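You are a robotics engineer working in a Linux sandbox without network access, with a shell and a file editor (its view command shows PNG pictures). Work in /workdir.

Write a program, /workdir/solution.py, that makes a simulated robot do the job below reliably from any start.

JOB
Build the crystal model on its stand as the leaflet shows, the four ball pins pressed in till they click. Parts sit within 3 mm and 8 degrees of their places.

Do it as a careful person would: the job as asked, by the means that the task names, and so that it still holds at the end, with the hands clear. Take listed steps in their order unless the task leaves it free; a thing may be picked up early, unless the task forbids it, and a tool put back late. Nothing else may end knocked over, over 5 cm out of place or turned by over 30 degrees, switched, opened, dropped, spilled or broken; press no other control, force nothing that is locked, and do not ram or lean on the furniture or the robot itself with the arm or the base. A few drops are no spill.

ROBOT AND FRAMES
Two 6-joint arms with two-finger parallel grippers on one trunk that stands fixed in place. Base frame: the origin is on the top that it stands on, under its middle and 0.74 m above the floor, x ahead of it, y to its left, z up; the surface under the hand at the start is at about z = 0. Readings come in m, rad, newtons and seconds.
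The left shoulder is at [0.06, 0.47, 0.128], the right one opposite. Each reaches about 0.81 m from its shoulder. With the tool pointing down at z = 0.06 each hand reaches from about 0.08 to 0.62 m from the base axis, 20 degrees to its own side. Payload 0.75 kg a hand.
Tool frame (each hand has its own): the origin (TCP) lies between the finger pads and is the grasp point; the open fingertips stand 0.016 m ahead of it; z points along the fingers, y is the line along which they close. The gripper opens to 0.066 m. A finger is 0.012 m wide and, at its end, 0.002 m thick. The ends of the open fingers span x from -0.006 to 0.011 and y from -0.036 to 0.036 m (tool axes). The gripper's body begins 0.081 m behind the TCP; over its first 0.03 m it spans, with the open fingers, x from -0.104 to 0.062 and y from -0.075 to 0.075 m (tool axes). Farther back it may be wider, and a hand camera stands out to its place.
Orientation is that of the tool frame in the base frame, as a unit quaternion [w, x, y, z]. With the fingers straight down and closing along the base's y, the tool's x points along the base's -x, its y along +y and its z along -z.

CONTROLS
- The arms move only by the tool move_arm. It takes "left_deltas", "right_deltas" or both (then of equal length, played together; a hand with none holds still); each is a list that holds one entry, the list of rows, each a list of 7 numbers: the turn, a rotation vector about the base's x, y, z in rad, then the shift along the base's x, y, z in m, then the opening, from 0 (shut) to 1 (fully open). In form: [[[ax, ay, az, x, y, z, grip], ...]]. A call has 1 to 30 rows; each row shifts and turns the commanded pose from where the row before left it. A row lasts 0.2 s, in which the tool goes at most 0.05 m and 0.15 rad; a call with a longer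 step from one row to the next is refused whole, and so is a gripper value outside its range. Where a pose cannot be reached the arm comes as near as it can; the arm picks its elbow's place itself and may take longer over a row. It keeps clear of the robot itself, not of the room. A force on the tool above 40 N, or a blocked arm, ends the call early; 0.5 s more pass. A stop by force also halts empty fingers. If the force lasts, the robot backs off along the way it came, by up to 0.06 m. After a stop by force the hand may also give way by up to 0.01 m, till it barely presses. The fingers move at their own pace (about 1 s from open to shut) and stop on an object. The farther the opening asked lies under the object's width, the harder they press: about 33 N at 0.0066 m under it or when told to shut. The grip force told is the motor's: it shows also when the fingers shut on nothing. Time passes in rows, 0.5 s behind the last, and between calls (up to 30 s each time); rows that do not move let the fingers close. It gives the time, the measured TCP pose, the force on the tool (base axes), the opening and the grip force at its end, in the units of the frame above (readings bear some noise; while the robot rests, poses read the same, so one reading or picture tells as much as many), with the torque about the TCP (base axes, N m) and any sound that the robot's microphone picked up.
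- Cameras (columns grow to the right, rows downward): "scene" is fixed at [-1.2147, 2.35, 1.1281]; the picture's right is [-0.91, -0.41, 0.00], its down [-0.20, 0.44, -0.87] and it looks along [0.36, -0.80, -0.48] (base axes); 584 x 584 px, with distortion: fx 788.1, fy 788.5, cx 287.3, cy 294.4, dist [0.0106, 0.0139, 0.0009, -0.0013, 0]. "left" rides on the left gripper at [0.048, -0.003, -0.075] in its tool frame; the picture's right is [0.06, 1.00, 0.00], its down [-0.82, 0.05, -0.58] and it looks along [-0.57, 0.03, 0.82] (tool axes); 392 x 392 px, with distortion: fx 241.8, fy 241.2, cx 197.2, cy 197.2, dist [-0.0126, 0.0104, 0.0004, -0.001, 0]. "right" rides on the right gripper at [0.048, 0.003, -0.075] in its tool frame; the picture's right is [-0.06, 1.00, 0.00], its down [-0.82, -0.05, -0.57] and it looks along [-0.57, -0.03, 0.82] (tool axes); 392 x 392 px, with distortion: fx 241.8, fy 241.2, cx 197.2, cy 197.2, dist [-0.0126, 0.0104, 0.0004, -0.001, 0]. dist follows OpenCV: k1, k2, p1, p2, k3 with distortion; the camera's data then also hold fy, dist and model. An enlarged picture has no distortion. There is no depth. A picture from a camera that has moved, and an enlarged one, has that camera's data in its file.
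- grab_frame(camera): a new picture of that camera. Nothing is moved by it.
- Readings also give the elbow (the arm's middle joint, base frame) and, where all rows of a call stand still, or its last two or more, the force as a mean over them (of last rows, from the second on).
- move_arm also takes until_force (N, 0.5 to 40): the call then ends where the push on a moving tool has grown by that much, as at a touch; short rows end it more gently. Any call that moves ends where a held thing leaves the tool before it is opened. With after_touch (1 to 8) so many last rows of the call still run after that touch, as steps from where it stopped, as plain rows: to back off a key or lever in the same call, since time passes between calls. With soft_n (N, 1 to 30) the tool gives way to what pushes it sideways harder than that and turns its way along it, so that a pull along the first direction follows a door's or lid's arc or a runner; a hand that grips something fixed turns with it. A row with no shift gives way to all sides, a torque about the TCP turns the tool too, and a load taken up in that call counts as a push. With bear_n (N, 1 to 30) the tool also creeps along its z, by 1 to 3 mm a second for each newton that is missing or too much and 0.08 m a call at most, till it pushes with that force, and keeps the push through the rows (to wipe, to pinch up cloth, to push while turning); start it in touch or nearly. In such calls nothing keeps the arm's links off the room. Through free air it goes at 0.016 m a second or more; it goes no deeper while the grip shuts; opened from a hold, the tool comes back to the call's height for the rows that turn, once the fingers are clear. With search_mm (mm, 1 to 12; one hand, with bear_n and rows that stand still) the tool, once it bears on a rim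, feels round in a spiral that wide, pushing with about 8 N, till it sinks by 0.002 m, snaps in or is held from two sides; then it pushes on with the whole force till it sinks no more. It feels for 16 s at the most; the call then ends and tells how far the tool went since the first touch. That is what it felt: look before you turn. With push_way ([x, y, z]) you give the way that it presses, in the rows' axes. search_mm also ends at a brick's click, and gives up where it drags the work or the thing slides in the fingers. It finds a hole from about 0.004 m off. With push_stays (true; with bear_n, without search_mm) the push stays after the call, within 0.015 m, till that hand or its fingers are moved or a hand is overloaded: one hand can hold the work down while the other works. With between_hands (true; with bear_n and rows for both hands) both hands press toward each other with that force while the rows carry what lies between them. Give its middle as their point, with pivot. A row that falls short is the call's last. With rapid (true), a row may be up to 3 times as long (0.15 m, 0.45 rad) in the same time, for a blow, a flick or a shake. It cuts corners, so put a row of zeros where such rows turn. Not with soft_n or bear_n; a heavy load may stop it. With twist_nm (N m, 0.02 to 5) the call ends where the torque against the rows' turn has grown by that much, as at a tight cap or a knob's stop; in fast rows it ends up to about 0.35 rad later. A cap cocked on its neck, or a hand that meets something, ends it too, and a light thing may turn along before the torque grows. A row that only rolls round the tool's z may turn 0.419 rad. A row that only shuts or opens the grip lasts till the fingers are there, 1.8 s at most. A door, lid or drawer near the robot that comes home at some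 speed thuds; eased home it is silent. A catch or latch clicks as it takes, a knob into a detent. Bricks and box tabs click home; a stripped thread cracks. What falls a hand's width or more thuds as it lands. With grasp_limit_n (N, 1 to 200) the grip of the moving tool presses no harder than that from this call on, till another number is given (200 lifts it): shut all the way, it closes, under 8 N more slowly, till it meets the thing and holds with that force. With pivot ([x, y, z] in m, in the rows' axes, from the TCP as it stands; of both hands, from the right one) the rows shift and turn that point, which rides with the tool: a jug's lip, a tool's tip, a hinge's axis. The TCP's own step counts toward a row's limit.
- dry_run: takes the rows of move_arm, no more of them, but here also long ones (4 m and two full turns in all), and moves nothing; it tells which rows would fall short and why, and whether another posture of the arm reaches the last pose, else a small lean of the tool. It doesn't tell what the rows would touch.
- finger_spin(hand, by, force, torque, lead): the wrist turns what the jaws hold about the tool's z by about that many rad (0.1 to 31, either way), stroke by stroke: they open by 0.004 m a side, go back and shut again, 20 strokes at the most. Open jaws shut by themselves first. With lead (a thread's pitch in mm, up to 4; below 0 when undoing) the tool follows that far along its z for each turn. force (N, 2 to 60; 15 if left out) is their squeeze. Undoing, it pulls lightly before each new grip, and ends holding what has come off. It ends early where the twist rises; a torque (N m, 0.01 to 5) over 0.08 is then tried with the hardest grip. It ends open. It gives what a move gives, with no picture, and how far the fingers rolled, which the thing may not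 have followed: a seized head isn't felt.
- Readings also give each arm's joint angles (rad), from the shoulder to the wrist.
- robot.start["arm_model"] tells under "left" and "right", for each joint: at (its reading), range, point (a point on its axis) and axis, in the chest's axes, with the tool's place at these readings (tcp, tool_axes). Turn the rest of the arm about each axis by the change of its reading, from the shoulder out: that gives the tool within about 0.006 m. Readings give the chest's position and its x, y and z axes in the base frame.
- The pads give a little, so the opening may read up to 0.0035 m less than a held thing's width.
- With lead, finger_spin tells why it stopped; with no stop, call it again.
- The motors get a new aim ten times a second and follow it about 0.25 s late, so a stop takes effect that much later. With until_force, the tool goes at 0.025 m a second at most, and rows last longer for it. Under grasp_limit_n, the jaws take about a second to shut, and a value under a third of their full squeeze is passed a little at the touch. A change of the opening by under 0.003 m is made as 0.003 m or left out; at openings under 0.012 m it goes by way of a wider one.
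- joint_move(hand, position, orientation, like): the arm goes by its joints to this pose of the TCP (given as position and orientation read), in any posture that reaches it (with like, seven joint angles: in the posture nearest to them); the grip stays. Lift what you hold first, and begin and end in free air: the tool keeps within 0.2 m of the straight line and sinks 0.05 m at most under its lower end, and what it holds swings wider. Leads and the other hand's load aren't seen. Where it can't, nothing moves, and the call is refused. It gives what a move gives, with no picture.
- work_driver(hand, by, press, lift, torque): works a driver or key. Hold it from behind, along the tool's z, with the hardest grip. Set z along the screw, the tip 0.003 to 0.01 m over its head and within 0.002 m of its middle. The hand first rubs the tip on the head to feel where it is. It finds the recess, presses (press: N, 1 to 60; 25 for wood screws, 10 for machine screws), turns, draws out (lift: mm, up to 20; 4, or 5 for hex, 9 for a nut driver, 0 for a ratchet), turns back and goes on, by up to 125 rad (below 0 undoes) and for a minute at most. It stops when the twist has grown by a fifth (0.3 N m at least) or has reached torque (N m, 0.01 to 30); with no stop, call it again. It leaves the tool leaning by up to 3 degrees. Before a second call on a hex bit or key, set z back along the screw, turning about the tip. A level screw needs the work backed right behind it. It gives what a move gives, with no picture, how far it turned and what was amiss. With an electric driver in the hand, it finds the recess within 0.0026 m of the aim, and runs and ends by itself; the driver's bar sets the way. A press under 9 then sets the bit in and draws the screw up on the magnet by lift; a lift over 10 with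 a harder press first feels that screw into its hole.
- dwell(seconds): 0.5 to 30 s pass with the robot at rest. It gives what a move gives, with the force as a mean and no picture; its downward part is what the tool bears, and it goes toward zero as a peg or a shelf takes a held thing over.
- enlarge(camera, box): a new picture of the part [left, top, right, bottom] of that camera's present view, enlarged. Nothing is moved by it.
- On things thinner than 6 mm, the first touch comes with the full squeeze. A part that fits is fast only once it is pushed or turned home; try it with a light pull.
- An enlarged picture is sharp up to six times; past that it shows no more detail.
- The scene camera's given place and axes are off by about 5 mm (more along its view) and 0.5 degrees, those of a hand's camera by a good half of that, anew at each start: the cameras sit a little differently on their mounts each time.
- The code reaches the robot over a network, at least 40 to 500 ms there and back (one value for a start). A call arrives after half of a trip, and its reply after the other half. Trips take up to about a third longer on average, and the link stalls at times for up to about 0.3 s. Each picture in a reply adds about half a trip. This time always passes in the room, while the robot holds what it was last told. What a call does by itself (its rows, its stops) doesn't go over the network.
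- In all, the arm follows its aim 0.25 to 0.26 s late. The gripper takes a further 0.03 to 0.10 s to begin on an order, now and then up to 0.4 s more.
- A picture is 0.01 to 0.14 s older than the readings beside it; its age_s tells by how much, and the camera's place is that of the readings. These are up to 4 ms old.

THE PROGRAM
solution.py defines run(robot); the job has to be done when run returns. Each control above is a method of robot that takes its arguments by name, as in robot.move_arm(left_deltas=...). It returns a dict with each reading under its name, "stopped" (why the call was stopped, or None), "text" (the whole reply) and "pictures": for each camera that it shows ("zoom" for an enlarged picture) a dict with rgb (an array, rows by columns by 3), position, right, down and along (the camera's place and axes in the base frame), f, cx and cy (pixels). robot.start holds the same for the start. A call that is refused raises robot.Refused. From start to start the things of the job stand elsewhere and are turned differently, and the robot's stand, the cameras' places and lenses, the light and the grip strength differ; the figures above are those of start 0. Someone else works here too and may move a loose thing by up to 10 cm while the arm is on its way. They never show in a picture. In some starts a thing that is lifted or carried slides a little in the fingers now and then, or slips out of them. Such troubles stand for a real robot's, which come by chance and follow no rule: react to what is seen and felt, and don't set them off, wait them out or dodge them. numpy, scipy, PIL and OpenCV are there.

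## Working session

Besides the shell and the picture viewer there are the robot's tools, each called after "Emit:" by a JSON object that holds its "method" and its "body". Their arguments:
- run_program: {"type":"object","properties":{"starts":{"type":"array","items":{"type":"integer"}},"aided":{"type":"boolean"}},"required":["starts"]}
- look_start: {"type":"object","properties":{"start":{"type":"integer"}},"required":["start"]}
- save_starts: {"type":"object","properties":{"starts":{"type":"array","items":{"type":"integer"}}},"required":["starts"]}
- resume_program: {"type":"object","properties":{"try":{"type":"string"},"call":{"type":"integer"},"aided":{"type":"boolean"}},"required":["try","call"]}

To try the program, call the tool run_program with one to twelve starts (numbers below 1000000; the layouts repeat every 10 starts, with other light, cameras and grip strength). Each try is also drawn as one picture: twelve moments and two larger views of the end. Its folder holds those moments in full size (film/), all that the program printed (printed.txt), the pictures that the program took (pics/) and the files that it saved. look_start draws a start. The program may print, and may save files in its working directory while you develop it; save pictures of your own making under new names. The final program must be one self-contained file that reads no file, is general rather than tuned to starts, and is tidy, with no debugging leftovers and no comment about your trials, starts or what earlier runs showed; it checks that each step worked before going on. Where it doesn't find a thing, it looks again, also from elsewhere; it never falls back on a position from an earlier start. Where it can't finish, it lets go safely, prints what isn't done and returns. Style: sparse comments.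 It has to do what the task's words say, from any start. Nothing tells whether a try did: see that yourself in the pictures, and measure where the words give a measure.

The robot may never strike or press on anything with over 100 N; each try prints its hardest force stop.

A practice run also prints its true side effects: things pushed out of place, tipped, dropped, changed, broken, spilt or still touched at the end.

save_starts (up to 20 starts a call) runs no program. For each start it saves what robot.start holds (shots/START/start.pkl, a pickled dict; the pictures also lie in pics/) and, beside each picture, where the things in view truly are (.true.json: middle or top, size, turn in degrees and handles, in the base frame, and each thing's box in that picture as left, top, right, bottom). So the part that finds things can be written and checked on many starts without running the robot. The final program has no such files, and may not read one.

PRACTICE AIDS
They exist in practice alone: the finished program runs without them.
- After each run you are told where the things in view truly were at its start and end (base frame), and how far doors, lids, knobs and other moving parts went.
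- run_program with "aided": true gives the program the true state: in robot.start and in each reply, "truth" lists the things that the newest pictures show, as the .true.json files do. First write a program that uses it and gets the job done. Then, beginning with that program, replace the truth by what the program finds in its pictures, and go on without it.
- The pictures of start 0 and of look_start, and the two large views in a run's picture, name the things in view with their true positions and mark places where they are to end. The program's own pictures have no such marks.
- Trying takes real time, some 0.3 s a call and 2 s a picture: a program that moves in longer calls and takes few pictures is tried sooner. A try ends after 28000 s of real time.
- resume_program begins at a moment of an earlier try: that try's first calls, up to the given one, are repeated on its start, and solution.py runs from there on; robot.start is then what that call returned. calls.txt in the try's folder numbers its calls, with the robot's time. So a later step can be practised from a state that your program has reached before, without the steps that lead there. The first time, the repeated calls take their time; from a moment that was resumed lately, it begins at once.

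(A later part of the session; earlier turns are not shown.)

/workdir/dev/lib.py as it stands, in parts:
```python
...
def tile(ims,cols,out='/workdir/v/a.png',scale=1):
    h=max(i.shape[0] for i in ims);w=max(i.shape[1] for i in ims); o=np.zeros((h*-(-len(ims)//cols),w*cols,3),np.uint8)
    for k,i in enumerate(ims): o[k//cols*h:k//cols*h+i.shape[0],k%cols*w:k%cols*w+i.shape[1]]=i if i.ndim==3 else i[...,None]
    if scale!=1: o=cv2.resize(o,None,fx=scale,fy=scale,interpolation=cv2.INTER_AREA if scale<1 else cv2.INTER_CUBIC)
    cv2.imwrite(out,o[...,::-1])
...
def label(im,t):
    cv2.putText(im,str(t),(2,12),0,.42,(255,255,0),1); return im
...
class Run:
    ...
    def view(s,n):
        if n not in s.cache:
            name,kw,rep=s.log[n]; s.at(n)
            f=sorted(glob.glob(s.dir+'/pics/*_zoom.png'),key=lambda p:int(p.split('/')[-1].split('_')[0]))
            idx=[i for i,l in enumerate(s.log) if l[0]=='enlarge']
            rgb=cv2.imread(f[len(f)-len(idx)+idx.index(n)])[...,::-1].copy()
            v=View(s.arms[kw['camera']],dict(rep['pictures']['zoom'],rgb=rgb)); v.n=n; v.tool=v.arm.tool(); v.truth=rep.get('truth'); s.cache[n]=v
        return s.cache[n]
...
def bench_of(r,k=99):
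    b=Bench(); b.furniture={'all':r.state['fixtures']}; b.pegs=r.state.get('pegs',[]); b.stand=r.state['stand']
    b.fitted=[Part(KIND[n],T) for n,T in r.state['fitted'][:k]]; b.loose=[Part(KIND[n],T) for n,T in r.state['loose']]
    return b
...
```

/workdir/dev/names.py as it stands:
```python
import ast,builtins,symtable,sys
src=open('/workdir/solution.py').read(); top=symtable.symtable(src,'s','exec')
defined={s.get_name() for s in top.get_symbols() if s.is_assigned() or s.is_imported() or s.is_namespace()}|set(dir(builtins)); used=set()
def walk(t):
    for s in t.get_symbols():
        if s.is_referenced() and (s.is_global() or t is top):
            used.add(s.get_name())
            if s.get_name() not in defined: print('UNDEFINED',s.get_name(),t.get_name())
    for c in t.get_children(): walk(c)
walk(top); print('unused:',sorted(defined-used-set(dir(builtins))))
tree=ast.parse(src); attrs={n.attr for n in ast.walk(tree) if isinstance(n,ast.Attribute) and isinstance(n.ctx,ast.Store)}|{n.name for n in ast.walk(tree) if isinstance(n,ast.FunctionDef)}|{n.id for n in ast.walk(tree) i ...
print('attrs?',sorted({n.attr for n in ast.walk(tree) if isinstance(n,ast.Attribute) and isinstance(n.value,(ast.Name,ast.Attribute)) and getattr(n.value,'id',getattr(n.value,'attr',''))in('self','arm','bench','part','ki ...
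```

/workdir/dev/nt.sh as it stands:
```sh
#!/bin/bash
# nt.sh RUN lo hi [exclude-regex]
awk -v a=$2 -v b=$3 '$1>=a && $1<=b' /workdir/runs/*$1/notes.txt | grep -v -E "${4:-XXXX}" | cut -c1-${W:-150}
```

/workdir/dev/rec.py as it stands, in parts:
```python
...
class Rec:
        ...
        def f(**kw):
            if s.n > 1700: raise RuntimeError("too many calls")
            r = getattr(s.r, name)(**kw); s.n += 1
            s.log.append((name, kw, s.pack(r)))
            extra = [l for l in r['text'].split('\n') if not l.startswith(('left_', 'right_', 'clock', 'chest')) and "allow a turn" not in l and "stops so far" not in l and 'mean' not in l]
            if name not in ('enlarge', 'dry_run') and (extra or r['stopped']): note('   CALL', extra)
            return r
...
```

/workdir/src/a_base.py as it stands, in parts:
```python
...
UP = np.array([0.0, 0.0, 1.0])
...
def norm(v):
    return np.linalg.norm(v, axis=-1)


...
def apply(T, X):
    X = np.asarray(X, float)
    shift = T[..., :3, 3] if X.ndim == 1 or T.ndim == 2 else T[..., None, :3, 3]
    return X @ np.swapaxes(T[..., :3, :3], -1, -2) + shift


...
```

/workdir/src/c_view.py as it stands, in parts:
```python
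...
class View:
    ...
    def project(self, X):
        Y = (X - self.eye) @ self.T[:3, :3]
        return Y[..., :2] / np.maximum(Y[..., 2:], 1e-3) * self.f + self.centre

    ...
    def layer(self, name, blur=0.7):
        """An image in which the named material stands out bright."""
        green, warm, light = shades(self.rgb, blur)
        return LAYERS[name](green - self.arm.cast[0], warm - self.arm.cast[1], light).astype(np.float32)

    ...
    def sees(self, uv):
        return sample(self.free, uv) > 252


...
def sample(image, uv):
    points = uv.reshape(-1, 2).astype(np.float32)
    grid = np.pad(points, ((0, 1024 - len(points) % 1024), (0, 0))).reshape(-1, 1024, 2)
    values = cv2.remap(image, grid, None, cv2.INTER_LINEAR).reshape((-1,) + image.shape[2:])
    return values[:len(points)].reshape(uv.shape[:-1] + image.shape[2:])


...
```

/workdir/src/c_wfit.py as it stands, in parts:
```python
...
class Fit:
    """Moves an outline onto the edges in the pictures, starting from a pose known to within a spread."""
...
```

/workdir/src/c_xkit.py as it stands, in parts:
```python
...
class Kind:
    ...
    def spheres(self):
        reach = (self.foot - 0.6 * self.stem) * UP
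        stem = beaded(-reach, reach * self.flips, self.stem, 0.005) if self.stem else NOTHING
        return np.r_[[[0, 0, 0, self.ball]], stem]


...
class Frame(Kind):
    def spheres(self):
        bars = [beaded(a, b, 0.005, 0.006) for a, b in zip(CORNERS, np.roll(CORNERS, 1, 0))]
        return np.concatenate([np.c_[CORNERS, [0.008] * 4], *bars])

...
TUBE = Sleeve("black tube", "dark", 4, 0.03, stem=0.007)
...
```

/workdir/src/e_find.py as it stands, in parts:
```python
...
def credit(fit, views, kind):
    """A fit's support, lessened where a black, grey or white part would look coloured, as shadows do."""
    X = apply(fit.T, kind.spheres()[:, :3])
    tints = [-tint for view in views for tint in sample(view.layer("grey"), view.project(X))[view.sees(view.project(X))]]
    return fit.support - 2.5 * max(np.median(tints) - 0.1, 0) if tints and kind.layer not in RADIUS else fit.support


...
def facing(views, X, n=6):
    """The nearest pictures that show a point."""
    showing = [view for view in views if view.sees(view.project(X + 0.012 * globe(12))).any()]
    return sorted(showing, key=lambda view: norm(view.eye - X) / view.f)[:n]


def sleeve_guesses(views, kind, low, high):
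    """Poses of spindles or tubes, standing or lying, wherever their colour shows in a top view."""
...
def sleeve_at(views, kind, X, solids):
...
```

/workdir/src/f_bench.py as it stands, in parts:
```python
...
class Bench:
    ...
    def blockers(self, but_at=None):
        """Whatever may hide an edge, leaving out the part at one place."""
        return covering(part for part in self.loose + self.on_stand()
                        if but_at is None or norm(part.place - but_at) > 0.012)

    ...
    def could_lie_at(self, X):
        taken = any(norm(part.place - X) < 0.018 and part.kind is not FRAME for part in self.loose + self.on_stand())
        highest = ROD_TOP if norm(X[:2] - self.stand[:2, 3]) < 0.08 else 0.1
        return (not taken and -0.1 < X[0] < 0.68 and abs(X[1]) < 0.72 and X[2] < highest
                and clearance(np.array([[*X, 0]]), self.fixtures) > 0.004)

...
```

```bash
cd /workdir && W=150 dev/nt.sh 019_start93 636 1300 "held|last look|hold|push|hover|down 0|gripped|pin top|CALL|stand 0|====|entered|red ball" | awk '!/stock/ || !s[$2$3$4$5$6$7]++' | head -50; cat > dev/t.py <<'E'
from lib import *
ims=[]
for s,ns in ((94,(458,460)),(93,(638,640,642,762,764,770))):
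    r=Run(f'019_start{s}')
    for n in ns:
        while r.log[n][0]!='enlarge': n+=1
        ims.append(label(r.view(n).rgb.copy(),f'{s} {n}'))
        if s==93 and n in(642,): print([(t['name'],t.get('middle'),t.get('size')) for t in r.view(n).truth if 'tube' in t['name']])
tile(ims,4,scale=0.9)
E
cd dev; python3 t.py
```

```text
636 INJECTED black tube [ 0.26 -0.13 0.23]
636 HALT dropped on purpose
643 stock {'black tube': 1}
647 inspect black tube [ 378.06 -147.97 39.37] [0. 0. 1.] 0.842
647 plan right 0.394 0.0171 lean 5.97 [-0.1 -0. -0.99] [ 4.54 0. 21.92] 0.032 [0.24 0.01 0.09] 0
670 seated 0.815 92 [ 0.53 -0.36 -0. -0.45 0.1 -0.45]
674 inspect black tube [ 437.74 -145.08 39.03] [0. 0. 1.] 0.924
674 plan right 0.745 0.182 lean 19.5 [-0.34 0. -0.94] [ 8.03 -0. 21.13] 0.032 [0.38 0.02 0.09] 0
694 seated 0.813 91 [ 0.16 -0.56 -0. -0.12 -0.27 -0.54]
752 stock {}
762 inspect black tube [ 450.76 -295.11 16.98] [-0.06 1. 0. ] 0.365
764 inspect black tube [ 450.71 -294.7 17.34] [-0.05 1. -0.01] 0.542
764 HALT a part has gone from its place
902 inspect black tube [ -43.35 -422.07 39.14] [-0.1 0.03 0.99] 0.0543
904 inspect black tube [ -43.73 -422.15 38.5 ] [-0.08 0.01 1. ] 0.0978
904 HALT a part has gone from its place
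978 inspect black tube [ 369.37 -268.1 17.08] [ 0.05 -1. 0. ] 0.622
980 inspect black tube [ 369.06 -267.97 17.95] [ 0.05 -1. 0. ] 0.481
980 HALT a part has gone from its place
1044 stock {'green bead': -1}
1054 inspect black tube [ 369.37 -269.07 17.32] [ 0.05 -1. 0.01] 0.615
1056 inspect black tube [ 369.15 -269.27 17.99] [ 0.05 -1. 0. ] 0.525
1056 HALT a part has gone from its place
1066 inspect black tube [ 369.67 -299.27 21.65] [-0.05 1. 0.01] 0.452
1068 inspect black tube [ 370.49 -299.72 19.23] [-0.07 1. 0.04] 0.414
1068 HALT a part has gone from its place
1142 inspect black tube [ 63.71 -131.17 12.23] [ 0.06 -0.99 0.13] 0.263
1144 inspect black tube [ 63.89 -130.49 12.71] [ 0.07 -0.98 0.21] 0.228
1144 HALT a part has gone from its place
1218 inspect black tube [ 60.7 -130.73 8.13] [-0.07 -1. -0. ] 0.717
1218 plan left 17.8 12.3 lean 19.9 [ 0.97 -0. -0.25] [-11.52 0. 17.28] 0.023 [0.15 0.12 0.01] 0.00308
1231 put down [0.15 0.12 0.01] [ 0.42 0.02 -4.29 -0.45 -0.55 0.16] [ 2.4 -0.8 6.1]
1237 inspect black tube [142.98 121.42 8.29] [ 0.54 0.84 -0.01] 0.882
1237 plan left 9.3 7.58 lean 37.1 [-0.8 -0. -0.59] [15.07 -0. 20.41] 0.032 [0.3 0.09 0.09] 0
1259 seated 0 0 [0. 0. 0. 0. 0. 0.]
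1262 seated 0.857 42 [ 0.01 1.35 -0. -0.4 0.06 0.17]
1266 inspect red bead [119.02 291.69 13.2 ] [ 0. -0. 1.] 0.812
1266 shaft [ 0.18 -0.83 -0.53] 0.0731
1266 bore [-0.01 -0.02 1. ] 0.623 0.949
1268 plan left 0.799 0.648 lean 0.0625 [ 0.02 -0. -1. ] [3. 0. 7.] 0.048 [0.31 0.02 0.14] 0
1288 seated 0.984 64 [ 0. -0. 0. -0.16 0.17 0.14]
1293 inspect white frame [ 410.29 -281.61 21.95] [0. 0. 1.] 0.797
1293 plan right 0.885 -0.558 lean 0.255 [-0. 0. -1.] [-8. 50. 5.51] 0.026 [0.31 0.02 0.12] 0
```

View /workdir/v/a.png

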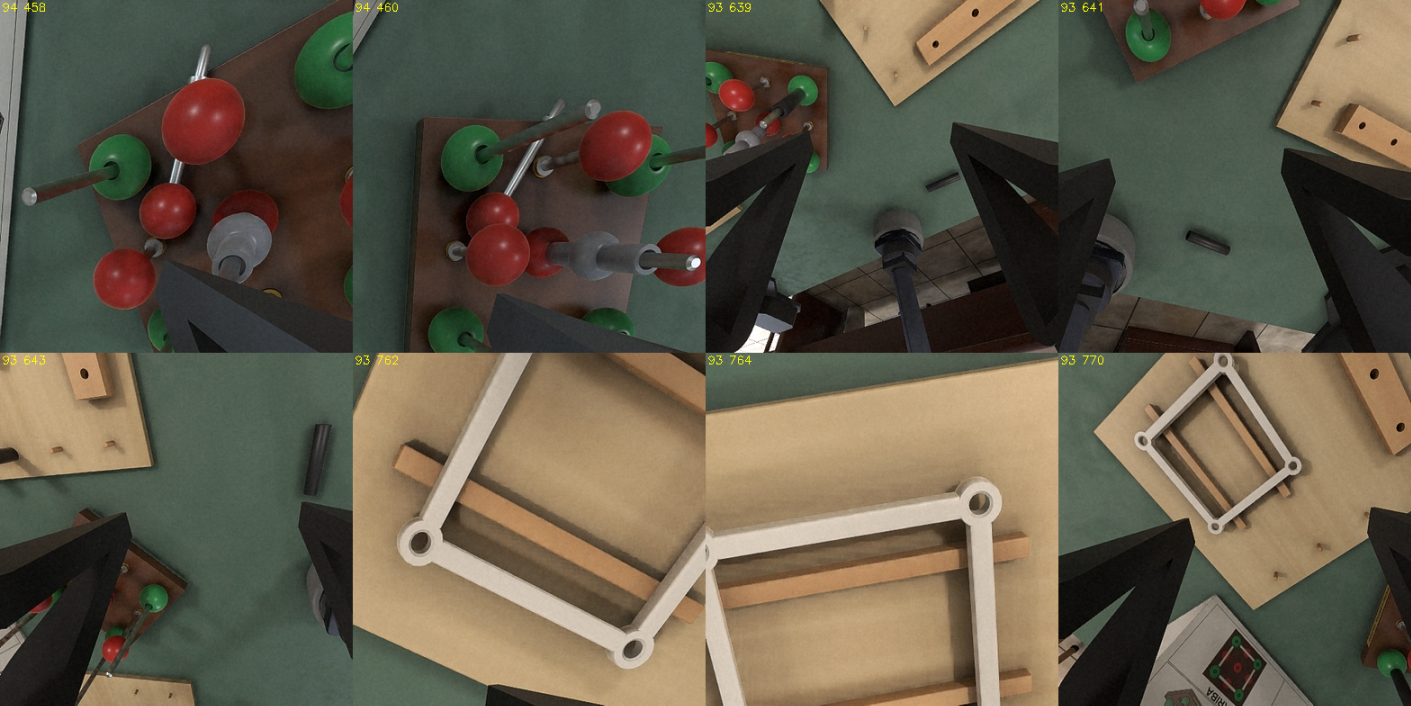

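```bash
cd /workdir && cat > dev/t_tube.py <<'E'
from lib import *
r=Run('019_start93'); b=bench_of(r,11); b.loose=[]
X=np.array([0.0607,-0.1307,0.007])
def trial(lo,hi,side,low,high):
    V=[r.view(n) for n in range(lo,hi+1) if r.log[n][0]=='enlarge' and r.log[n][1]['camera']==side]
    P=sleeve_guesses(V,TUBE,low,high); print(lo,hi,len(V),'peaks',len(P),'near',[(i,(p*1000).round()) for i,p in enumerate(P) if norm((p-X)[:2])<0.04], 'facing',[v.n for v in facing(V,X)])
    out=[]
    for p in P:
        if not b.could_lie_at(p+0.02*UP): continue
        T=sleeve_at(V,TUBE,p,b.blockers()); f=Fit(TUBE.outline,T,facing(V,T[:3,3]),[0.1]*3+[0.004]*3,0.004,b.blockers()); F=facing(V,f.T[:3,3])
        S=apply(f.T,TUBE.spheres()[:,:3]); li=[x-np.median(v.layer('light')[v.free>0]) for v in F for x in sample(v.layer('light'),v.project(S))[v.sees(v.project(S))]]
        out.append((credit(f,F,TUBE),f.support,f.points,(f.T[:3,3]*1000).round(),f.T[:3,2].round(1),np.median(li) if li else 9,norm((p-X)[:2])<0.04))
    out.sort(key=lambda o:-o[0])
    for i,o in enumerate(out):
        if i<3 or o[-1]: print('   %.2f %.2f'%o[:2],o[2],o[3],o[4],'%.2f'%o[5],o[6])
trial(637,643,'right',np.array([0.26,-0.13])-0.25,np.array([0.26,-0.13])+0.25)
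trial(724,752,'right',(-0.05,-0.65),(0.62,0.05))
trial(1100,1132,'right',(-0.05,-0.65),(0.62,0.05))
for n in (639,641,643,740,1140): 
    while r.log[n][0]!='enlarge': n+=1
    print(n,[(np.round(t['middle'],3)) for t in r.log[n][2]['truth'] if 'tube' in t['name'] and t['middle'][2]<0.02])
tile([label(r.view(n).rgb.copy(),n) for n in (1140,1142,1144,1216,1218)],5,scale=0.7)
E
cd dev; python3 t_tube.py
```

```text
637 643 3 peaks 50 near [(12, array([  84., -126.,   40.])), (21, array([  70., -158.,   40.])), (32, array([  70., -112.,   15.]))] facing [643, 641, 639]
   0.52 0.52 207 [  67. -132.   15.] [-0.1  1.  -0.2] -0.63 True
   0.33 0.33 193 [  69. -127.   17.] [ 0. -1.  0.] -0.67 True
   0.27 0.27 146 [44. 23. 17.] [-0.8  0.6 -0. ] -0.51 False
   0.08 0.24 212 [  81. -121.   30.] [-0.2  1.   0. ] -0.51 True
724 752 13 peaks 50 near [(1, array([  28., -146.,   40.])), (4, array([  94., -140.,   40.])), (30, array([  74., -124.,   15.]))] facing [744, 748]
   0.59 0.82 415 [ 449. -265.   21.] [ 0.1 -1.  -0. ] -0.24 False
   0.58 0.80 404 [ 451. -294.   22.] [-0.1  1.   0. ] -0.27 False
   0.42 0.42 194 [  70. -138.   16.] [-0.1 -1.   0.1] -0.99 True
   0.15 0.26 111 [  50. -135.    8.] [0.8 0.6 0.1] -0.56 True
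   0.05 0.21 168 [  77. -119.   35.] [-0.7  0.8 -0. ] -0.42 True
1100 1132 13 peaks 50 near [(16, array([  78., -142.,   40.])), (36, array([  68., -118.,   15.])), (47, array([  70., -152.,   15.]))] facing [1124, 1120, 1126]
   0.61 0.61 146 [  65. -131.   14.] [ 0.1 -1.   0.1] -0.54 True
   0.58 0.58 149 [  65. -131.   14.] [-0.1  1.  -0.1] -0.54 True
   0.52 0.74 418 [ 449. -267.   22.] [ 0.1 -1.  -0. ] -0.22 False
   0.15 0.30 203 [  76. -131.   30.] [-0.2  1.  -0.1] -0.46 TrueTraceback (most recent call last):
  File "/workdir/dev/t_tube.py", line 21, in <module>
    print(n,[(np.round(t['middle'],3)) for t in r.log[n][2]['truth'] if 'tube' in t['name'] and t['middle'][2]<0.02])
                                                                                                ~^^^^^^^^^^
KeyError: 'middle'
```

View /workdir/v/a.png

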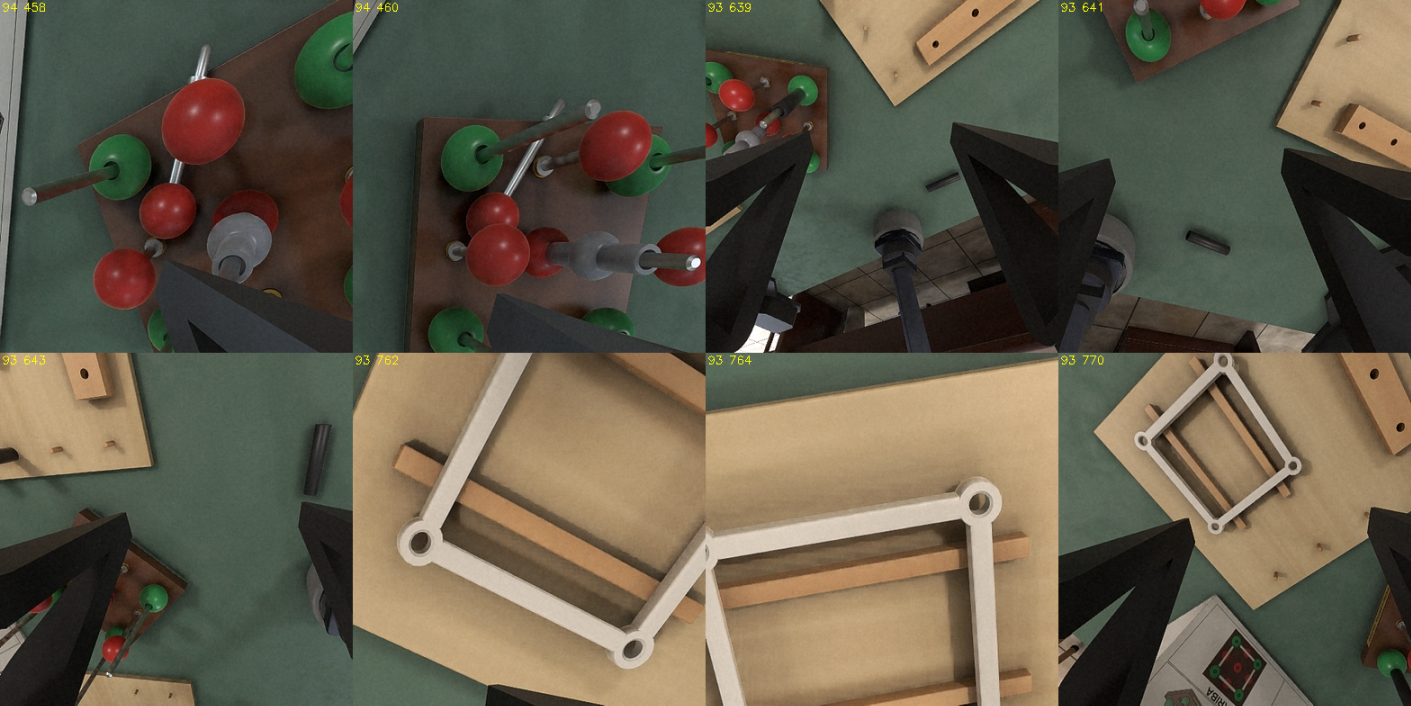

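```bash
cd /workdir && wc -l src/*.py && cat dev/build.sh && cat src/e_find.py
```

```text
   119 src/a_base.py
   239 src/b_arm.py
   173 src/c_view.py
   132 src/c_wfit.py
   122 src/c_xkit.py
    89 src/d_cal.py
   216 src/e_find.py
   206 src/f_bench.py
   261 src/g_plan.py
   548 src/h_build.py
  2105 total
#!/bin/bash
# build.sh [dev files...]
cd /workdir; cat src/*.py > solution.py
if [ $# -gt 0 ]; then cat dev/rec.py >> solution.py; for f in "$@"; do cat dev/$f >> solution.py; done; fi
python3 -m py_compile solution.py && wc -l solution.py
python3 dev/names.py


# ---------------------------------------------------------------- finding things

def fit_stand(view, T, fitted, solids, spread=(0.02, 0.02, 0.03, 0.006, 0.006, 0.006)):
    """Fits the stand, with the balls that are already on it."""
    def loaded(eye):
        limbs = [(part.place, limb(part.kind.layer, eye - part.place, part.kind.ball, 0.88, 16))
                 for part in fitted if part.kind.layer in RADIUS]
        return deck_outline(eye) + [(layer, X + place, *ways) for place, (layer, X, *ways) in limbs]

    coarse = Fit(loaded, T, [view], spread, 1.3 * spread[3], np.r_[solids, placed(T, covering(fitted))]).T
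    solids = np.r_[solids, placed(coarse, covering(fitted))]
    return Fit(lambda eye: loaded(eye) + ROD_ENDS, T, [view], spread, 0.0007, solids, start=coarse)


def search_stand(views, near, reach, yaw=0.0, fitted=()):
    """Finds the stand by its wood, or by its balls once they cover it."""
    yaws, balls = yaw + np.radians(np.arange(-45, 45, 3)), [part for part in fitted if part.kind.layer in RADIUS]
    if len(balls) < 5:
        image, X = top_view(views, "wood", DECK, near - reach, near + reach, 0.003)
        return best_patch(image.clip(-0.1, 0.4), X, *rectangle(0.075, 0.075), yaws)
    shifts, score = np.arange(-0.13, 0.131, 0.005), 0
    poses = flat(*(values.ravel() for values in np.meshgrid(near[0] + shifts, near[1] + shifts, yaws)))
    for view, part in product(views, balls):
        colour = part.kind.layer
        cover = cv2.GaussianBlur((view.layer(colour) > BALL_LEVELS[colour]).astype(np.float32), (0, 0), 0.03 * view.f)
        score = score + sample(cover, view.project(apply(poses, part.place)))
    return poses[score.argmax()]


def search_tray(views):
    side = -views[0].arm.sign
    image, X = top_view(views, "warm", TRAY_TOP, (0.05, side * 0.33 - 0.33), (0.65, side * 0.33 + 0.33), 0.004)
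    T = best_patch(image.clip(0, 0.7), X, *rectangle(0.135, 0.125, 0.02), np.radians(np.arange(-30, 31, 1.5)))
    return flat(*planar(Fit(tray_outline, T, views, [0.01, 0.01, 0.02, 0.005, 0.005, 0.005], 0.008).T))


def search_leaflet(views):
    def weight(x, y):
        outside = np.maximum(-x, np.abs(y) - 0.206)
        return -np.sign(outside) * (outside < 0.02) * (x < 0.03)

    image, X = top_view(views, "grey", 0.005, (0.35, -0.45), (0.7, 0.45), 0.004)
    T = best_patch(image.clip(-0.17), X, weight, 0.23, np.radians(np.arange(-21, 22, 1.5)))
    return Fit(leaflet_outline, T, views, [0.001, 0.02, 0.03, 0.01, 0.02, 0.001], 0.02)


def locate_balls(views, colour):
    """The centres on which two or more pictures agree, the surest first."""
    sightings = [(view.eye, view.T[:3, :3] @ axis, RADIUS[colour] / np.sin(half))
                 for view in views for axis, half in view.balls(colour)]
    if not sightings:
        return []
    eyes, rays, far = map(np.array, zip(*sightings))
    along = rays[:, :, None] * rays[:, None]
    weights = ((np.eye(3) - along) / 0.006 ** 2 + along / 0.05 ** 2) / far[:, None, None] ** 2
    guesses, left, centres = eyes + far[:, None] * rays, np.ones(len(far), bool), []
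    pulls = (weights @ guesses[..., None])

    def misses(X):
        d = X[..., None, :] - guesses
        return np.einsum("...ni,nij,...nj->...n", d, weights, d)

    for i in np.argsort(far):
        if left[i]:
            agree = (misses(np.linalg.solve(weights + weights[i], pulls + pulls[i])[..., 0]) < 9) & left
            agree = agree[np.argmax(agree.sum(1) * agree[:, i])]
            if agree[i] and agree.sum() > 1:
                centres.append((np.linalg.solve(weights[agree].sum(0), pulls[agree].sum(0))[:, 0], agree.sum()))
                left &= ~agree
    return sorted(centres, key=lambda entry: -entry[1])


def streaks(views, layer, X, radius, solids):
    """How well each row of points stands out from both its sides, as a thin rod there would."""
    total, count = np.zeros(len(X)), np.zeros(len(X))
    for view in views:
        across = (radius + 0.003) * unit(np.cross(X[:, -1] - X[:, 0], X[:, 0] - view.eye))[:, None]
        uv = view.project(np.array([X, X - across, X + across]))
        seen = view.sees(uv).all(0) & ~hidden(view.eye, X.reshape(-1, 3), solids).reshape(X.shape[:2])
        middle, one, other = sample(view.layer(layer), uv)
        if layer == "any":
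            contrast = np.sqrt(np.sum((middle - one) * (middle - other), -1).clip(0)) - 0.3 * norm(one - other)
        else:
            contrast = middle - np.maximum(one, other)
        total += np.sum(np.clip(contrast / 0.2, 0, 1) * seen, 1)
        count += seen.sum(1)
    return total / (count + 0.2 * count.max() + 1)


def mark_scores(views, kind, centre, axes, solids=NOTHING):
    """How clearly the bore of a bead, or the shaft and collar of a pin, would show along each axis."""
    points, tangents, outs = (np.concatenate([line[i] for line in kind.marks()]) for i in (1, 2, 3))
    total, count = np.zeros(len(axes)), np.zeros(len(axes))
    for view in views:
        eye = view.eye - centre
        upward = axes * np.sign(axes @ eye)[:, None] if kind.flips else axes
        R = np.swapaxes(toward(eye, upward), 1, 2)
        X = centre + points @ R
        uv, along, outward = (view.project(X + 1e-4 * d) for d in (0, tangents @ R, outs @ R))
        normal = unit(along - uv)[..., ::-1] * [1, -1]
        normal *= np.sign(np.sum(normal * (outward - uv), -1))[..., None]
        blur = round(0.5 + 0.00015 * view.f / norm(eye), 1)
        (x, y), edges = np.moveaxis(normal, -1, 0), sample(view.edges(blur), uv)
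        match = edges[..., 0] * (x * x - y * y) + edges[..., 1] * 2 * x * y
        if kind.flips:
            inside, outside = sample(view.layer("dark", 1.0), np.array([uv + k * blur * normal for k in (-1.5, 1.5)]))
            match = 0.7 * match + 0.3 * (inside - outside) / (np.abs(inside - outside) + 0.1)
            weight = np.clip(2.5 * upward @ unit(eye) - 0.8, 0, 1)[:, None]
        else:
            weight = ~hidden(view.eye, X.reshape(-1, 3), np.r_[solids, [[*centre, 1.1 * kind.ball]]]).reshape(match.shape)
        weight = weight * view.sees(uv + 3 * normal) * view.sees(uv - 3 * normal)
        total += np.mean(weight * match, 1)
        count += weight.mean(1)
    return total / (count + 0.25) if kind.flips else 0.08 + (total - 0.08 * count) / len(views)


def axis_of(views, kind, centre, guess, cone, solids=NOTHING):
    """The likeliest axis within a cone, and its score."""
    spacing = 0.0008 / kind.foot
    for cone, spacing in ((cone, spacing), (2 * spacing, spacing / 5)):
        axes = globe(int(4 * np.pi / spacing ** 2), (1 - np.cos(cone)) / 2) @ swing(UP, guess).T
        scores = mark_scores(views, kind, centre, axes, solids)
        guess = axes[scores.argmax()]
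    return guess, scores.max()


def shaft_of(views, centre, solids):
    """The axis of a pin that rests with its ball at the centre, and its score."""
    views, axes = facing(views, centre), globe(6000)
    axes = axes[np.abs(centre[2] - PIN.foot * axes[:, 2] - 0.037) < 0.038]
    X = centre - axes[:, None] * np.linspace(0.02, PIN.foot - 0.004, 10)[:, None]
    scores, tries = streaks(views, "any", X, PIN.stem, np.r_[solids, [[*centre, PIN.ball + 0.002]]]), []
    for _ in range(3):
        guess = axes[scores.argmax()]
        tries.append(axis_of(views, PIN, centre, guess, 0.12, solids))
        scores[angle(axes, guess) < 0.17] = -1
    return max(tries, key=lambda entry: entry[1])


def fit_part(views, kind, T, turn, shift, solids=NOTHING):
    """Fits a part that may have turned and shifted about so far from the pose T."""
    if kind.layer not in RADIUS:
        return Fit(kind.outline, T, views, [min(turn, 0.08)] * 3 + [shift] * 3, 1.5 * shift, solids)
    return Fit(lambda eye: kind.outline(eye)[:1], T, views, [1e-4] * 3 + [shift] * 3, 1.5 * shift, solids)


def credit(fit, views, kind):
    """A fit's support, lessened where a black, grey or white part would look coloured, as shadows do."""
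    X = apply(fit.T, kind.spheres()[:, :3])
    tints = [-tint for view in views for tint in sample(view.layer("grey"), view.project(X))[view.sees(view.project(X))]]
    return fit.support - 2.5 * max(np.median(tints) - 0.1, 0) if tints and kind.layer not in RADIUS else fit.support


def aimed(T, axis):
    return pose(T[:3, 3], swing(T[:3, 2], axis) @ T[:3, :3])


def fit_held(view, kind, T, grip, cone):
    """The pose of a part that may have slid or turned about the grip, and whether it shows clearly."""
    if kind.layer not in RADIUS:
        turns = cone * np.array([0, -0.25, 0.25, -0.5, 0.5, -0.8, 0.8])
        moved = [fit_part([view], kind, grip @ pose(R=about(1, turn)) @ inv(grip) @ T, 0.06, 0.003).T for turn in turns]
        fits = [fit_part([view], kind, guess, 0.015, 0.001) for guess in [T, *moved]]
        fit = max(fits, key=lambda fit: fit.support - min(1.5 * norm(offset(fit.T, T)[:3]), 0.12))
        note("held fit", fit.support, fit.points, np.array([f.support for f in fits]))  #D
        end_on = kind is not FRAME and angle(view.eye - T[:3, 3], T[:3, 2]) < 0.25
        return (fit.T, True) if fit.support > 0.55 and not end_on else (T, False)
    fit = fit_part([view], kind, T, 0, 0.008 * cone)
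    if fit.support < 0.45:
        return T, False
    axis, score = axis_of([view], kind, fit.T[:3, 3], T[:3, 2], cone)
    note("held axis", fit.support, score)  #D
    return (aimed(fit.T, axis), True) if score > (0.33 if kind.flips else 0.38) else (fit.T, False)


def facing(views, X, n=6):
    """The nearest pictures that show a point."""
    showing = [view for view in views if view.sees(view.project(X + 0.012 * globe(12))).any()]
    return sorted(showing, key=lambda view: norm(view.eye - X) / view.f)[:n]


def sleeve_guesses(views, kind, low, high):
    """Poses of spindles or tubes, standing or lying, wherever their colour shows in a top view."""
    peaks = []
    for z in (0.04, 0.015):
        image, X = top_view(views, kind.layer, z, low, high)
        image = np.nan_to_num(image, nan=np.nanmax(image)).astype(np.float32)
        raised = cv2.morphologyEx(image, cv2.MORPH_TOPHAT, cv2.getStructuringElement(cv2.MORPH_ELLIPSE, (19, 19)))
        raised = cv2.GaussianBlur(cv2.erode(raised, np.ones((3, 3))), (0, 0), 2)
        tops = (raised == cv2.dilate(raised, np.ones((15, 15)))) & (raised > 0.06)
        peaks += list(X[tops][np.argsort(-raised[tops])[:25]])
    return peaks


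def sleeve_at(views, kind, X, solids):
    lying, shifts = circle(60), np.r_[CENTRE, 0.003 * circle(6)]
    poses = [pointing(X * [1, 1, 0] + shifts + (level + kind.foot) * UP, UP) for level in (0, TRAY_TOP, DECK)]
    poses += [pointing(X * [1, 1, 0] + along * lying + (level + max(kind.ball, kind.stem)) * UP,
                       unit(lying + 13 * kind.ball * UP))
              for level in (0, TRAY_TOP, DECK) for along in (0, 0.008, 0.016, 0.024)]
    poses, views = np.concatenate(poses), facing(views, X)
    spine = np.linspace(-0.95, 0.95, 12) * kind.foot
    scores = streaks(views, kind.layer, apply(poses, spine[np.abs(spine) > kind.ball, None] * UP), kind.stem, solids)
    return poses[scores.argmax()]


def frame_guesses(views, low, high):
    def weight(x, y):
        off = np.abs(np.maximum(np.abs(x), np.abs(y)) - 0.05)
        return (off < 0.003) * 1.0 - (np.abs(off - 0.009) < 0.003)

    for z in (0.021, 0.013, 0.004):
        image, X = top_view(views, "white", z + 0.003, low, high)
        yield shifted(best_patch(image, X, weight, 0.09, np.radians(np.arange(0, 90, 3))), z * UP)
```

```bash
cd /workdir && cat src/f_bench.py && cat dev/t_tube.py
```

```text
# ---------------------------------------------------------------- the bench

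def lattice(xs, ys, zs, radius):
    return [[x, y, z, radius] for x in xs for y in ys for z in zs]


def finger_spheres():
    for z in (0.0155, 0.011, 0.005, -0.002, -0.011, -0.022, -0.036, -0.052, -0.07):
        radius = 0.001 + 0.13 * (0.016 - z)
        wide = 0.0053 + 0.262 * (0.016 - z) - 0.8 * radius
        yield from lattice(PAD_X + np.array([-wide, 0, wide]), [radius], [z], radius)


PAD_X = 0.003
LENS = np.array([0.048, 0, -0.075])
FINGER = np.array(list(finger_spheres()))
PALM = np.array(lattice((-0.017, 0.002, 0.021), np.linspace(-0.064, 0.064, 9), [-0.093], 0.014)
                + lattice([0], (-0.015, 0.015), (-0.13, -0.17), 0.036)
                + lattice((-0.047, -0.07, -0.093), (-0.01, 0.01), (-0.112, -0.138), 0.018)
                + [[0.052, 0, -0.083, 0.016]])
PEGS = np.array([[x, y, 0] for x in (-0.095, -0.03, 0.035) for y in (0.093, 0.031, -0.031, -0.093)][:-1])


def placed(T, spheres):
    centres = apply(T, spheres[:, :3])
    return np.concatenate([centres, np.broadcast_to(spheres[:, 3:], centres.shape[:-1] + (1,))], -1)


def covering(parts):
    return np.concatenate([NOTHING, *(placed(part.T, part.kind.spheres()) for part in parts)]) + [0, 0, 0, 0.0015]


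def jaws(gap):
    finger = FINGER + [0, gap / 2, 0, 0]
    return np.r_[finger, finger * [1, -1, 1, 1]]


def hand_spheres(arm, q, gap, loaded=False):
    """Spheres that cover the hand and the forearm at these joint readings."""
    load = [placed(arm.hold, arm.held.spheres())] if loaded and arm.held else []
    T, joints, _ = arm.chain(q + arm.bend(q))
    shares = np.linspace(0, 1, 8)[:, None]
    forearm = apply(arm.base(), joints[..., 3:4, :] * (1 - shares) + joints[..., 2:3, :] * shares)
    forearm = np.concatenate([forearm, np.full(forearm.shape[:-1] + (1,), 0.04)], -1)
    hand = placed(arm.base() @ T, np.concatenate([jaws(gap), PALM, *load]))
    return np.concatenate([hand, forearm], -2)


def solid(T, centre, half=(0, 0, 0), radius=0.0):
    """A box with rounded edges; it also serves as a ball or a rod."""
    return T @ pose(centre), np.array(half, float), radius


def part_solids(kind, T):
    if kind is FRAME:
        bars = [solid(T, c, np.abs(np.cross(UP, c)) + [0, 0, 0.001], 0.003) for c in SOCKETS]
        return bars + [solid(T, c, (0.004, 0.004, 0), 0.004) for c in CORNERS]
    top = (kind.foot - kind.stem) * kind.flips
    bottom, square = kind.stem - kind.foot, 0.3 * kind.stem
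    stem = solid(T, (top + bottom) / 2 * UP, square + (top - bottom) / 2 * UP, kind.stem - square)
    return [solid(T, (0, 0, 0), radius=kind.ball)] * (kind.ball > 0) + [stem] * (kind.stem > 0)


def clearance(spheres, solids, enough=0.03):
    """The room that each set of spheres has from the table and the solids."""
    every = spheres.reshape(-1, 4)
    room = np.minimum(every[:, 2] - every[:, 3] + 0.0015, enough)
    low, high = (np.ascontiguousarray((every[:, :3] + s * (every[:, 3:] + enough)).T) for s in (-1, 1))
    for T, half, radius in solids:
        centre, extent = T[:3, 3], np.abs(T[:3, :3]) @ half + radius
        near = np.flatnonzero((low[2] < centre[2] + extent[2]) & (low[1] < centre[1] + extent[1])
                              & (high[1] > centre[1] - extent[1]) & (low[0] < centre[0] + extent[0])
                              & (high[0] > centre[0] - extent[0]))
        beyond = np.abs((every[near, :3] - centre) @ T[:3, :3]) - half
        distance = norm(beyond.clip(0)) + beyond.max(1).clip(None, 0) - radius - every[near, 3]
        room[near] = np.minimum(room[near], distance)
    return room.reshape(spheres.shape[:-1]).min(-1)


class Part:
    def __init__(self, kind, T, setbacks=0):
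        self.kind, self.T, self.setbacks, self.doubted_by = kind, T, setbacks, None

    @property
    def place(self):
        return self.T[:3, 3]


class Bench:
    """What is known of the things on the table. Fitted parts are kept in the stand's frame."""

    def __init__(self):
        self.stand = self.frame_rest = None
        self.loose, self.fitted, self.pegs = [], [], []
        self.furniture = {"mast": [solid(np.eye(4), (-0.005, 0, 0.2), (0, 0, 0.2), 0.055)]}

    @property
    def fixtures(self):
        return sum(self.furniture.values(), [])

    def set_arm(self, side, T):
        plate = [solid(T @ flat(0, 0, k * np.pi / 4), (0, 0, 0), (0.1025, 0.0425, 0.018)) for k in range(4)]
        self.furniture["arm", side] = plate + [solid(T, (0, 0, 0.07), (0, 0, 0.05), 0.07)]

    def set_tray(self, side, T):
        """The beads' tray on the left has pegs; the other has a rack and two rests."""
        if side == "left":
            fittings, self.pegs = [], [solid(T, peg, (0, 0, 0.021), 0.0028) for peg in PEGS]
        else:
            fittings = [solid(T, (x, -0.035, 0), (0.005, 0.07, 0.0165)) for x in (0.017, 0.073)]
            fittings.append(solid(T, (-0.1, -0.027, 0), (0.015, 0.089, 0.0255)))
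            self.frame_rest = T @ pose([0.045, -0.035, 0.021])
        self.furniture["tray", side] = fittings + [solid(T, (0, 0, 0), (0.135, 0.125, TRAY_TOP - 0.0015))]

    def set_leaflet(self, T):
        self.furniture["leaflet"] = [solid(T @ pose(R=about(1, 0.3)), (0.04, 0, 0.15), (0.042, 0.212, 0.16)),
                                     solid(T, (0.1, 0, 0), (0.08, 0.212, 0.06))]

    def on_stand(self):
        return [Part(part.kind, self.stand @ part.T) for part in self.fitted]

    def solids(self, without=None):
        solids = self.fixtures + self.pegs + [solid(self.stand, (0, 0, 0), (0.075, 0.075, DECK - 0.001))]
        solids += [solid(self.stand, rod, (0, 0, ROD_TOP - 0.003), 0.003) for rod in RODS]
        for part in self.loose + self.on_stand():
            if part is not without:
                solids += part_solids(part.kind, part.T)
        return solids

    def blockers(self, but_at=None):
        """Whatever may hide an edge, leaving out the part at one place."""
        return covering(part for part in self.loose + self.on_stand()
                        if but_at is None or norm(part.place - but_at) > 0.012)

    def before_stand(self, arm):
        return covering(self.loose + ([Part(arm.held, arm.tool() @ arm.hold)] if arm.held else []))

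    def forget(self, part):
        self.loose = [other for other in self.loose if other is not part]

    def missing(self, kind):
        return kind.count - sum(part.kind is kind for part in self.loose + self.fitted)

    def could_lie_at(self, X):
        taken = any(norm(part.place - X) < 0.018 and part.kind is not FRAME for part in self.loose + self.on_stand())
        highest = ROD_TOP if norm(X[:2] - self.stand[:2, 3]) < 0.08 else 0.1
        return (not taken and -0.1 < X[0] < 0.68 and abs(X[1]) < 0.72 and X[2] < highest
                and clearance(np.array([[*X, 0]]), self.fixtures) > 0.004)

    def threaded(self, part):
        """Whether a loose part is on a rod or in a socket, where it cannot simply be picked up."""
        x = apply(inv(self.stand), part.place)
        holds = SOCKETS if part.kind is PIN else CENTRE if part.kind is FRAME else RODS
        return norm(x[:2] - holds[:, :2]).min() < 0.006 and (part.kind is not PIN or x[2] > 0.08)

    def move_stand(self, T):
        T = flat(*planar(T))
        for part in filter(self.threaded, self.loose):
            part.T = T @ inv(self.stand) @ part.T
        self.stand = T
        for fitted in self.on_stand():
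            self.loose = [part for part in self.loose if norm(part.place - fitted.place) > 0.012]

    def review_balls(self, views, sure=2):
        """Brings the loose beads and pins up to date with these pictures."""
        for colour, level in BALL_LEVELS.items():
            known = [part for part in self.loose if part.kind.layer == colour]
            for part in known:
                dots = part.place + 0.009 * circle(8)
                shares = [np.mean(sample(view.layer(colour), view.project(dots)) > level) for view in views
                          if view.sees(view.project(dots)).all()]
                if len(shares) > 1 and max(shares) < 0.4:
                    self.loose.remove(part)
            for centre, sightings in locate_balls(views, colour):
                same = [part for part in known if part in self.loose and norm(part.place - centre) < 0.018]
                wanted = sum(self.missing(kind) for kind in KINDS if kind.layer == colour) > 0
                if same and sightings >= sure:
                    same[0].T = pose(centre, same[0].T[:3, :3])
                elif (sightings >= sure or wanted) and self.could_lie_at(centre):
                    self.loose.append(self.ball_part(views, colour, centre))

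    def ball_part(self, views, colour, centre):
        if colour == "red":
            axis, score = shaft_of(views, centre, self.blockers(centre))
            note('red ball', centre, score)  #D
            if score > 0.125:
                return Part(PIN, pointing(centre, axis))
        return Part(RED if colour == "red" else GREEN, pose(centre))

    def look_for(self, kind, views, low, high):
        """Adds the spindles, tubes or frame that these pictures show, as far as any are missing."""
        if kind is FRAME:
            guesses = list(frame_guesses(views, low, high))
        else:
            guesses = [sleeve_at(views, kind, X, self.blockers()) for X in sleeve_guesses(views, kind, low, high)
                       if self.could_lie_at(X + 0.02 * UP)]
        guesses += [self.stand @ pose(seat) for step, places, z in STEPS if step is kind for seat in places + z * UP]
        fits = [Fit(kind.outline, T, facing(views, T[:3, 3]), [0.1] * 3 + [0.004] * 3, 0.004, self.blockers())
                for T in guesses]
        for fit in fits:
            fit.support = credit(fit, facing(views, fit.T[:3, 3]), kind)
        for fit in sorted(fits, key=lambda fit: -fit.support):
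            if fit.support > 0.55 and self.missing(kind) > 0 and self.could_lie_at(fit.T[:3, 3]):
                self.loose.append(Part(kind, fit.T))
from lib import *
r=Run('019_start93'); b=bench_of(r,11); b.loose=[]
X=np.array([0.0607,-0.1307,0.007])
def trial(lo,hi,side,low,high):
    V=[r.view(n) for n in range(lo,hi+1) if r.log[n][0]=='enlarge' and r.log[n][1]['camera']==side]
    P=sleeve_guesses(V,TUBE,low,high); print(lo,hi,len(V),'peaks',len(P),'near',[(i,(p*1000).round()) for i,p in enumerate(P) if norm((p-X)[:2])<0.04], 'facing',[v.n for v in facing(V,X)])
    out=[]
    for p in P:
        if not b.could_lie_at(p+0.02*UP): continue
        T=sleeve_at(V,TUBE,p,b.blockers()); f=Fit(TUBE.outline,T,facing(V,T[:3,3]),[0.1]*3+[0.004]*3,0.004,b.blockers()); F=facing(V,f.T[:3,3])
        S=apply(f.T,TUBE.spheres()[:,:3]); li=[x-np.median(v.layer('light')[v.free>0]) for v in F for x in sample(v.layer('light'),v.project(S))[v.sees(v.project(S))]]
        out.append((credit(f,F,TUBE),f.support,f.points,(f.T[:3,3]*1000).round(),f.T[:3,2].round(1),np.median(li) if li else 9,norm((p-X)[:2])<0.04))
    out.sort(key=lambda o:-o[0])
    for i,o in enumerate(out):
        if i<3 or o[-1]: print('   %.2f %.2f'%o[:2],o[2],o[3],o[4],'%.2f'%o[5],o[6])
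trial(637,643,'right',np.array([0.26,-0.13])-0.25,np.array([0.26,-0.13])+0.25)
trial(724,752,'right',(-0.05,-0.65),(0.62,0.05))
trial(1100,1132,'right',(-0.05,-0.65),(0.62,0.05))
for n in (639,641,643,740,1140): 
    while r.log[n][0]!='enlarge': n+=1
    print(n,[(np.round(t['middle'],3)) for t in r.log[n][2]['truth'] if 'tube' in t['name'] and t['middle'][2]<0.02])
tile([label(r.view(n).rgb.copy(),n) for n in (1140,1142,1144,1216,1218)],5,scale=0.7)
```

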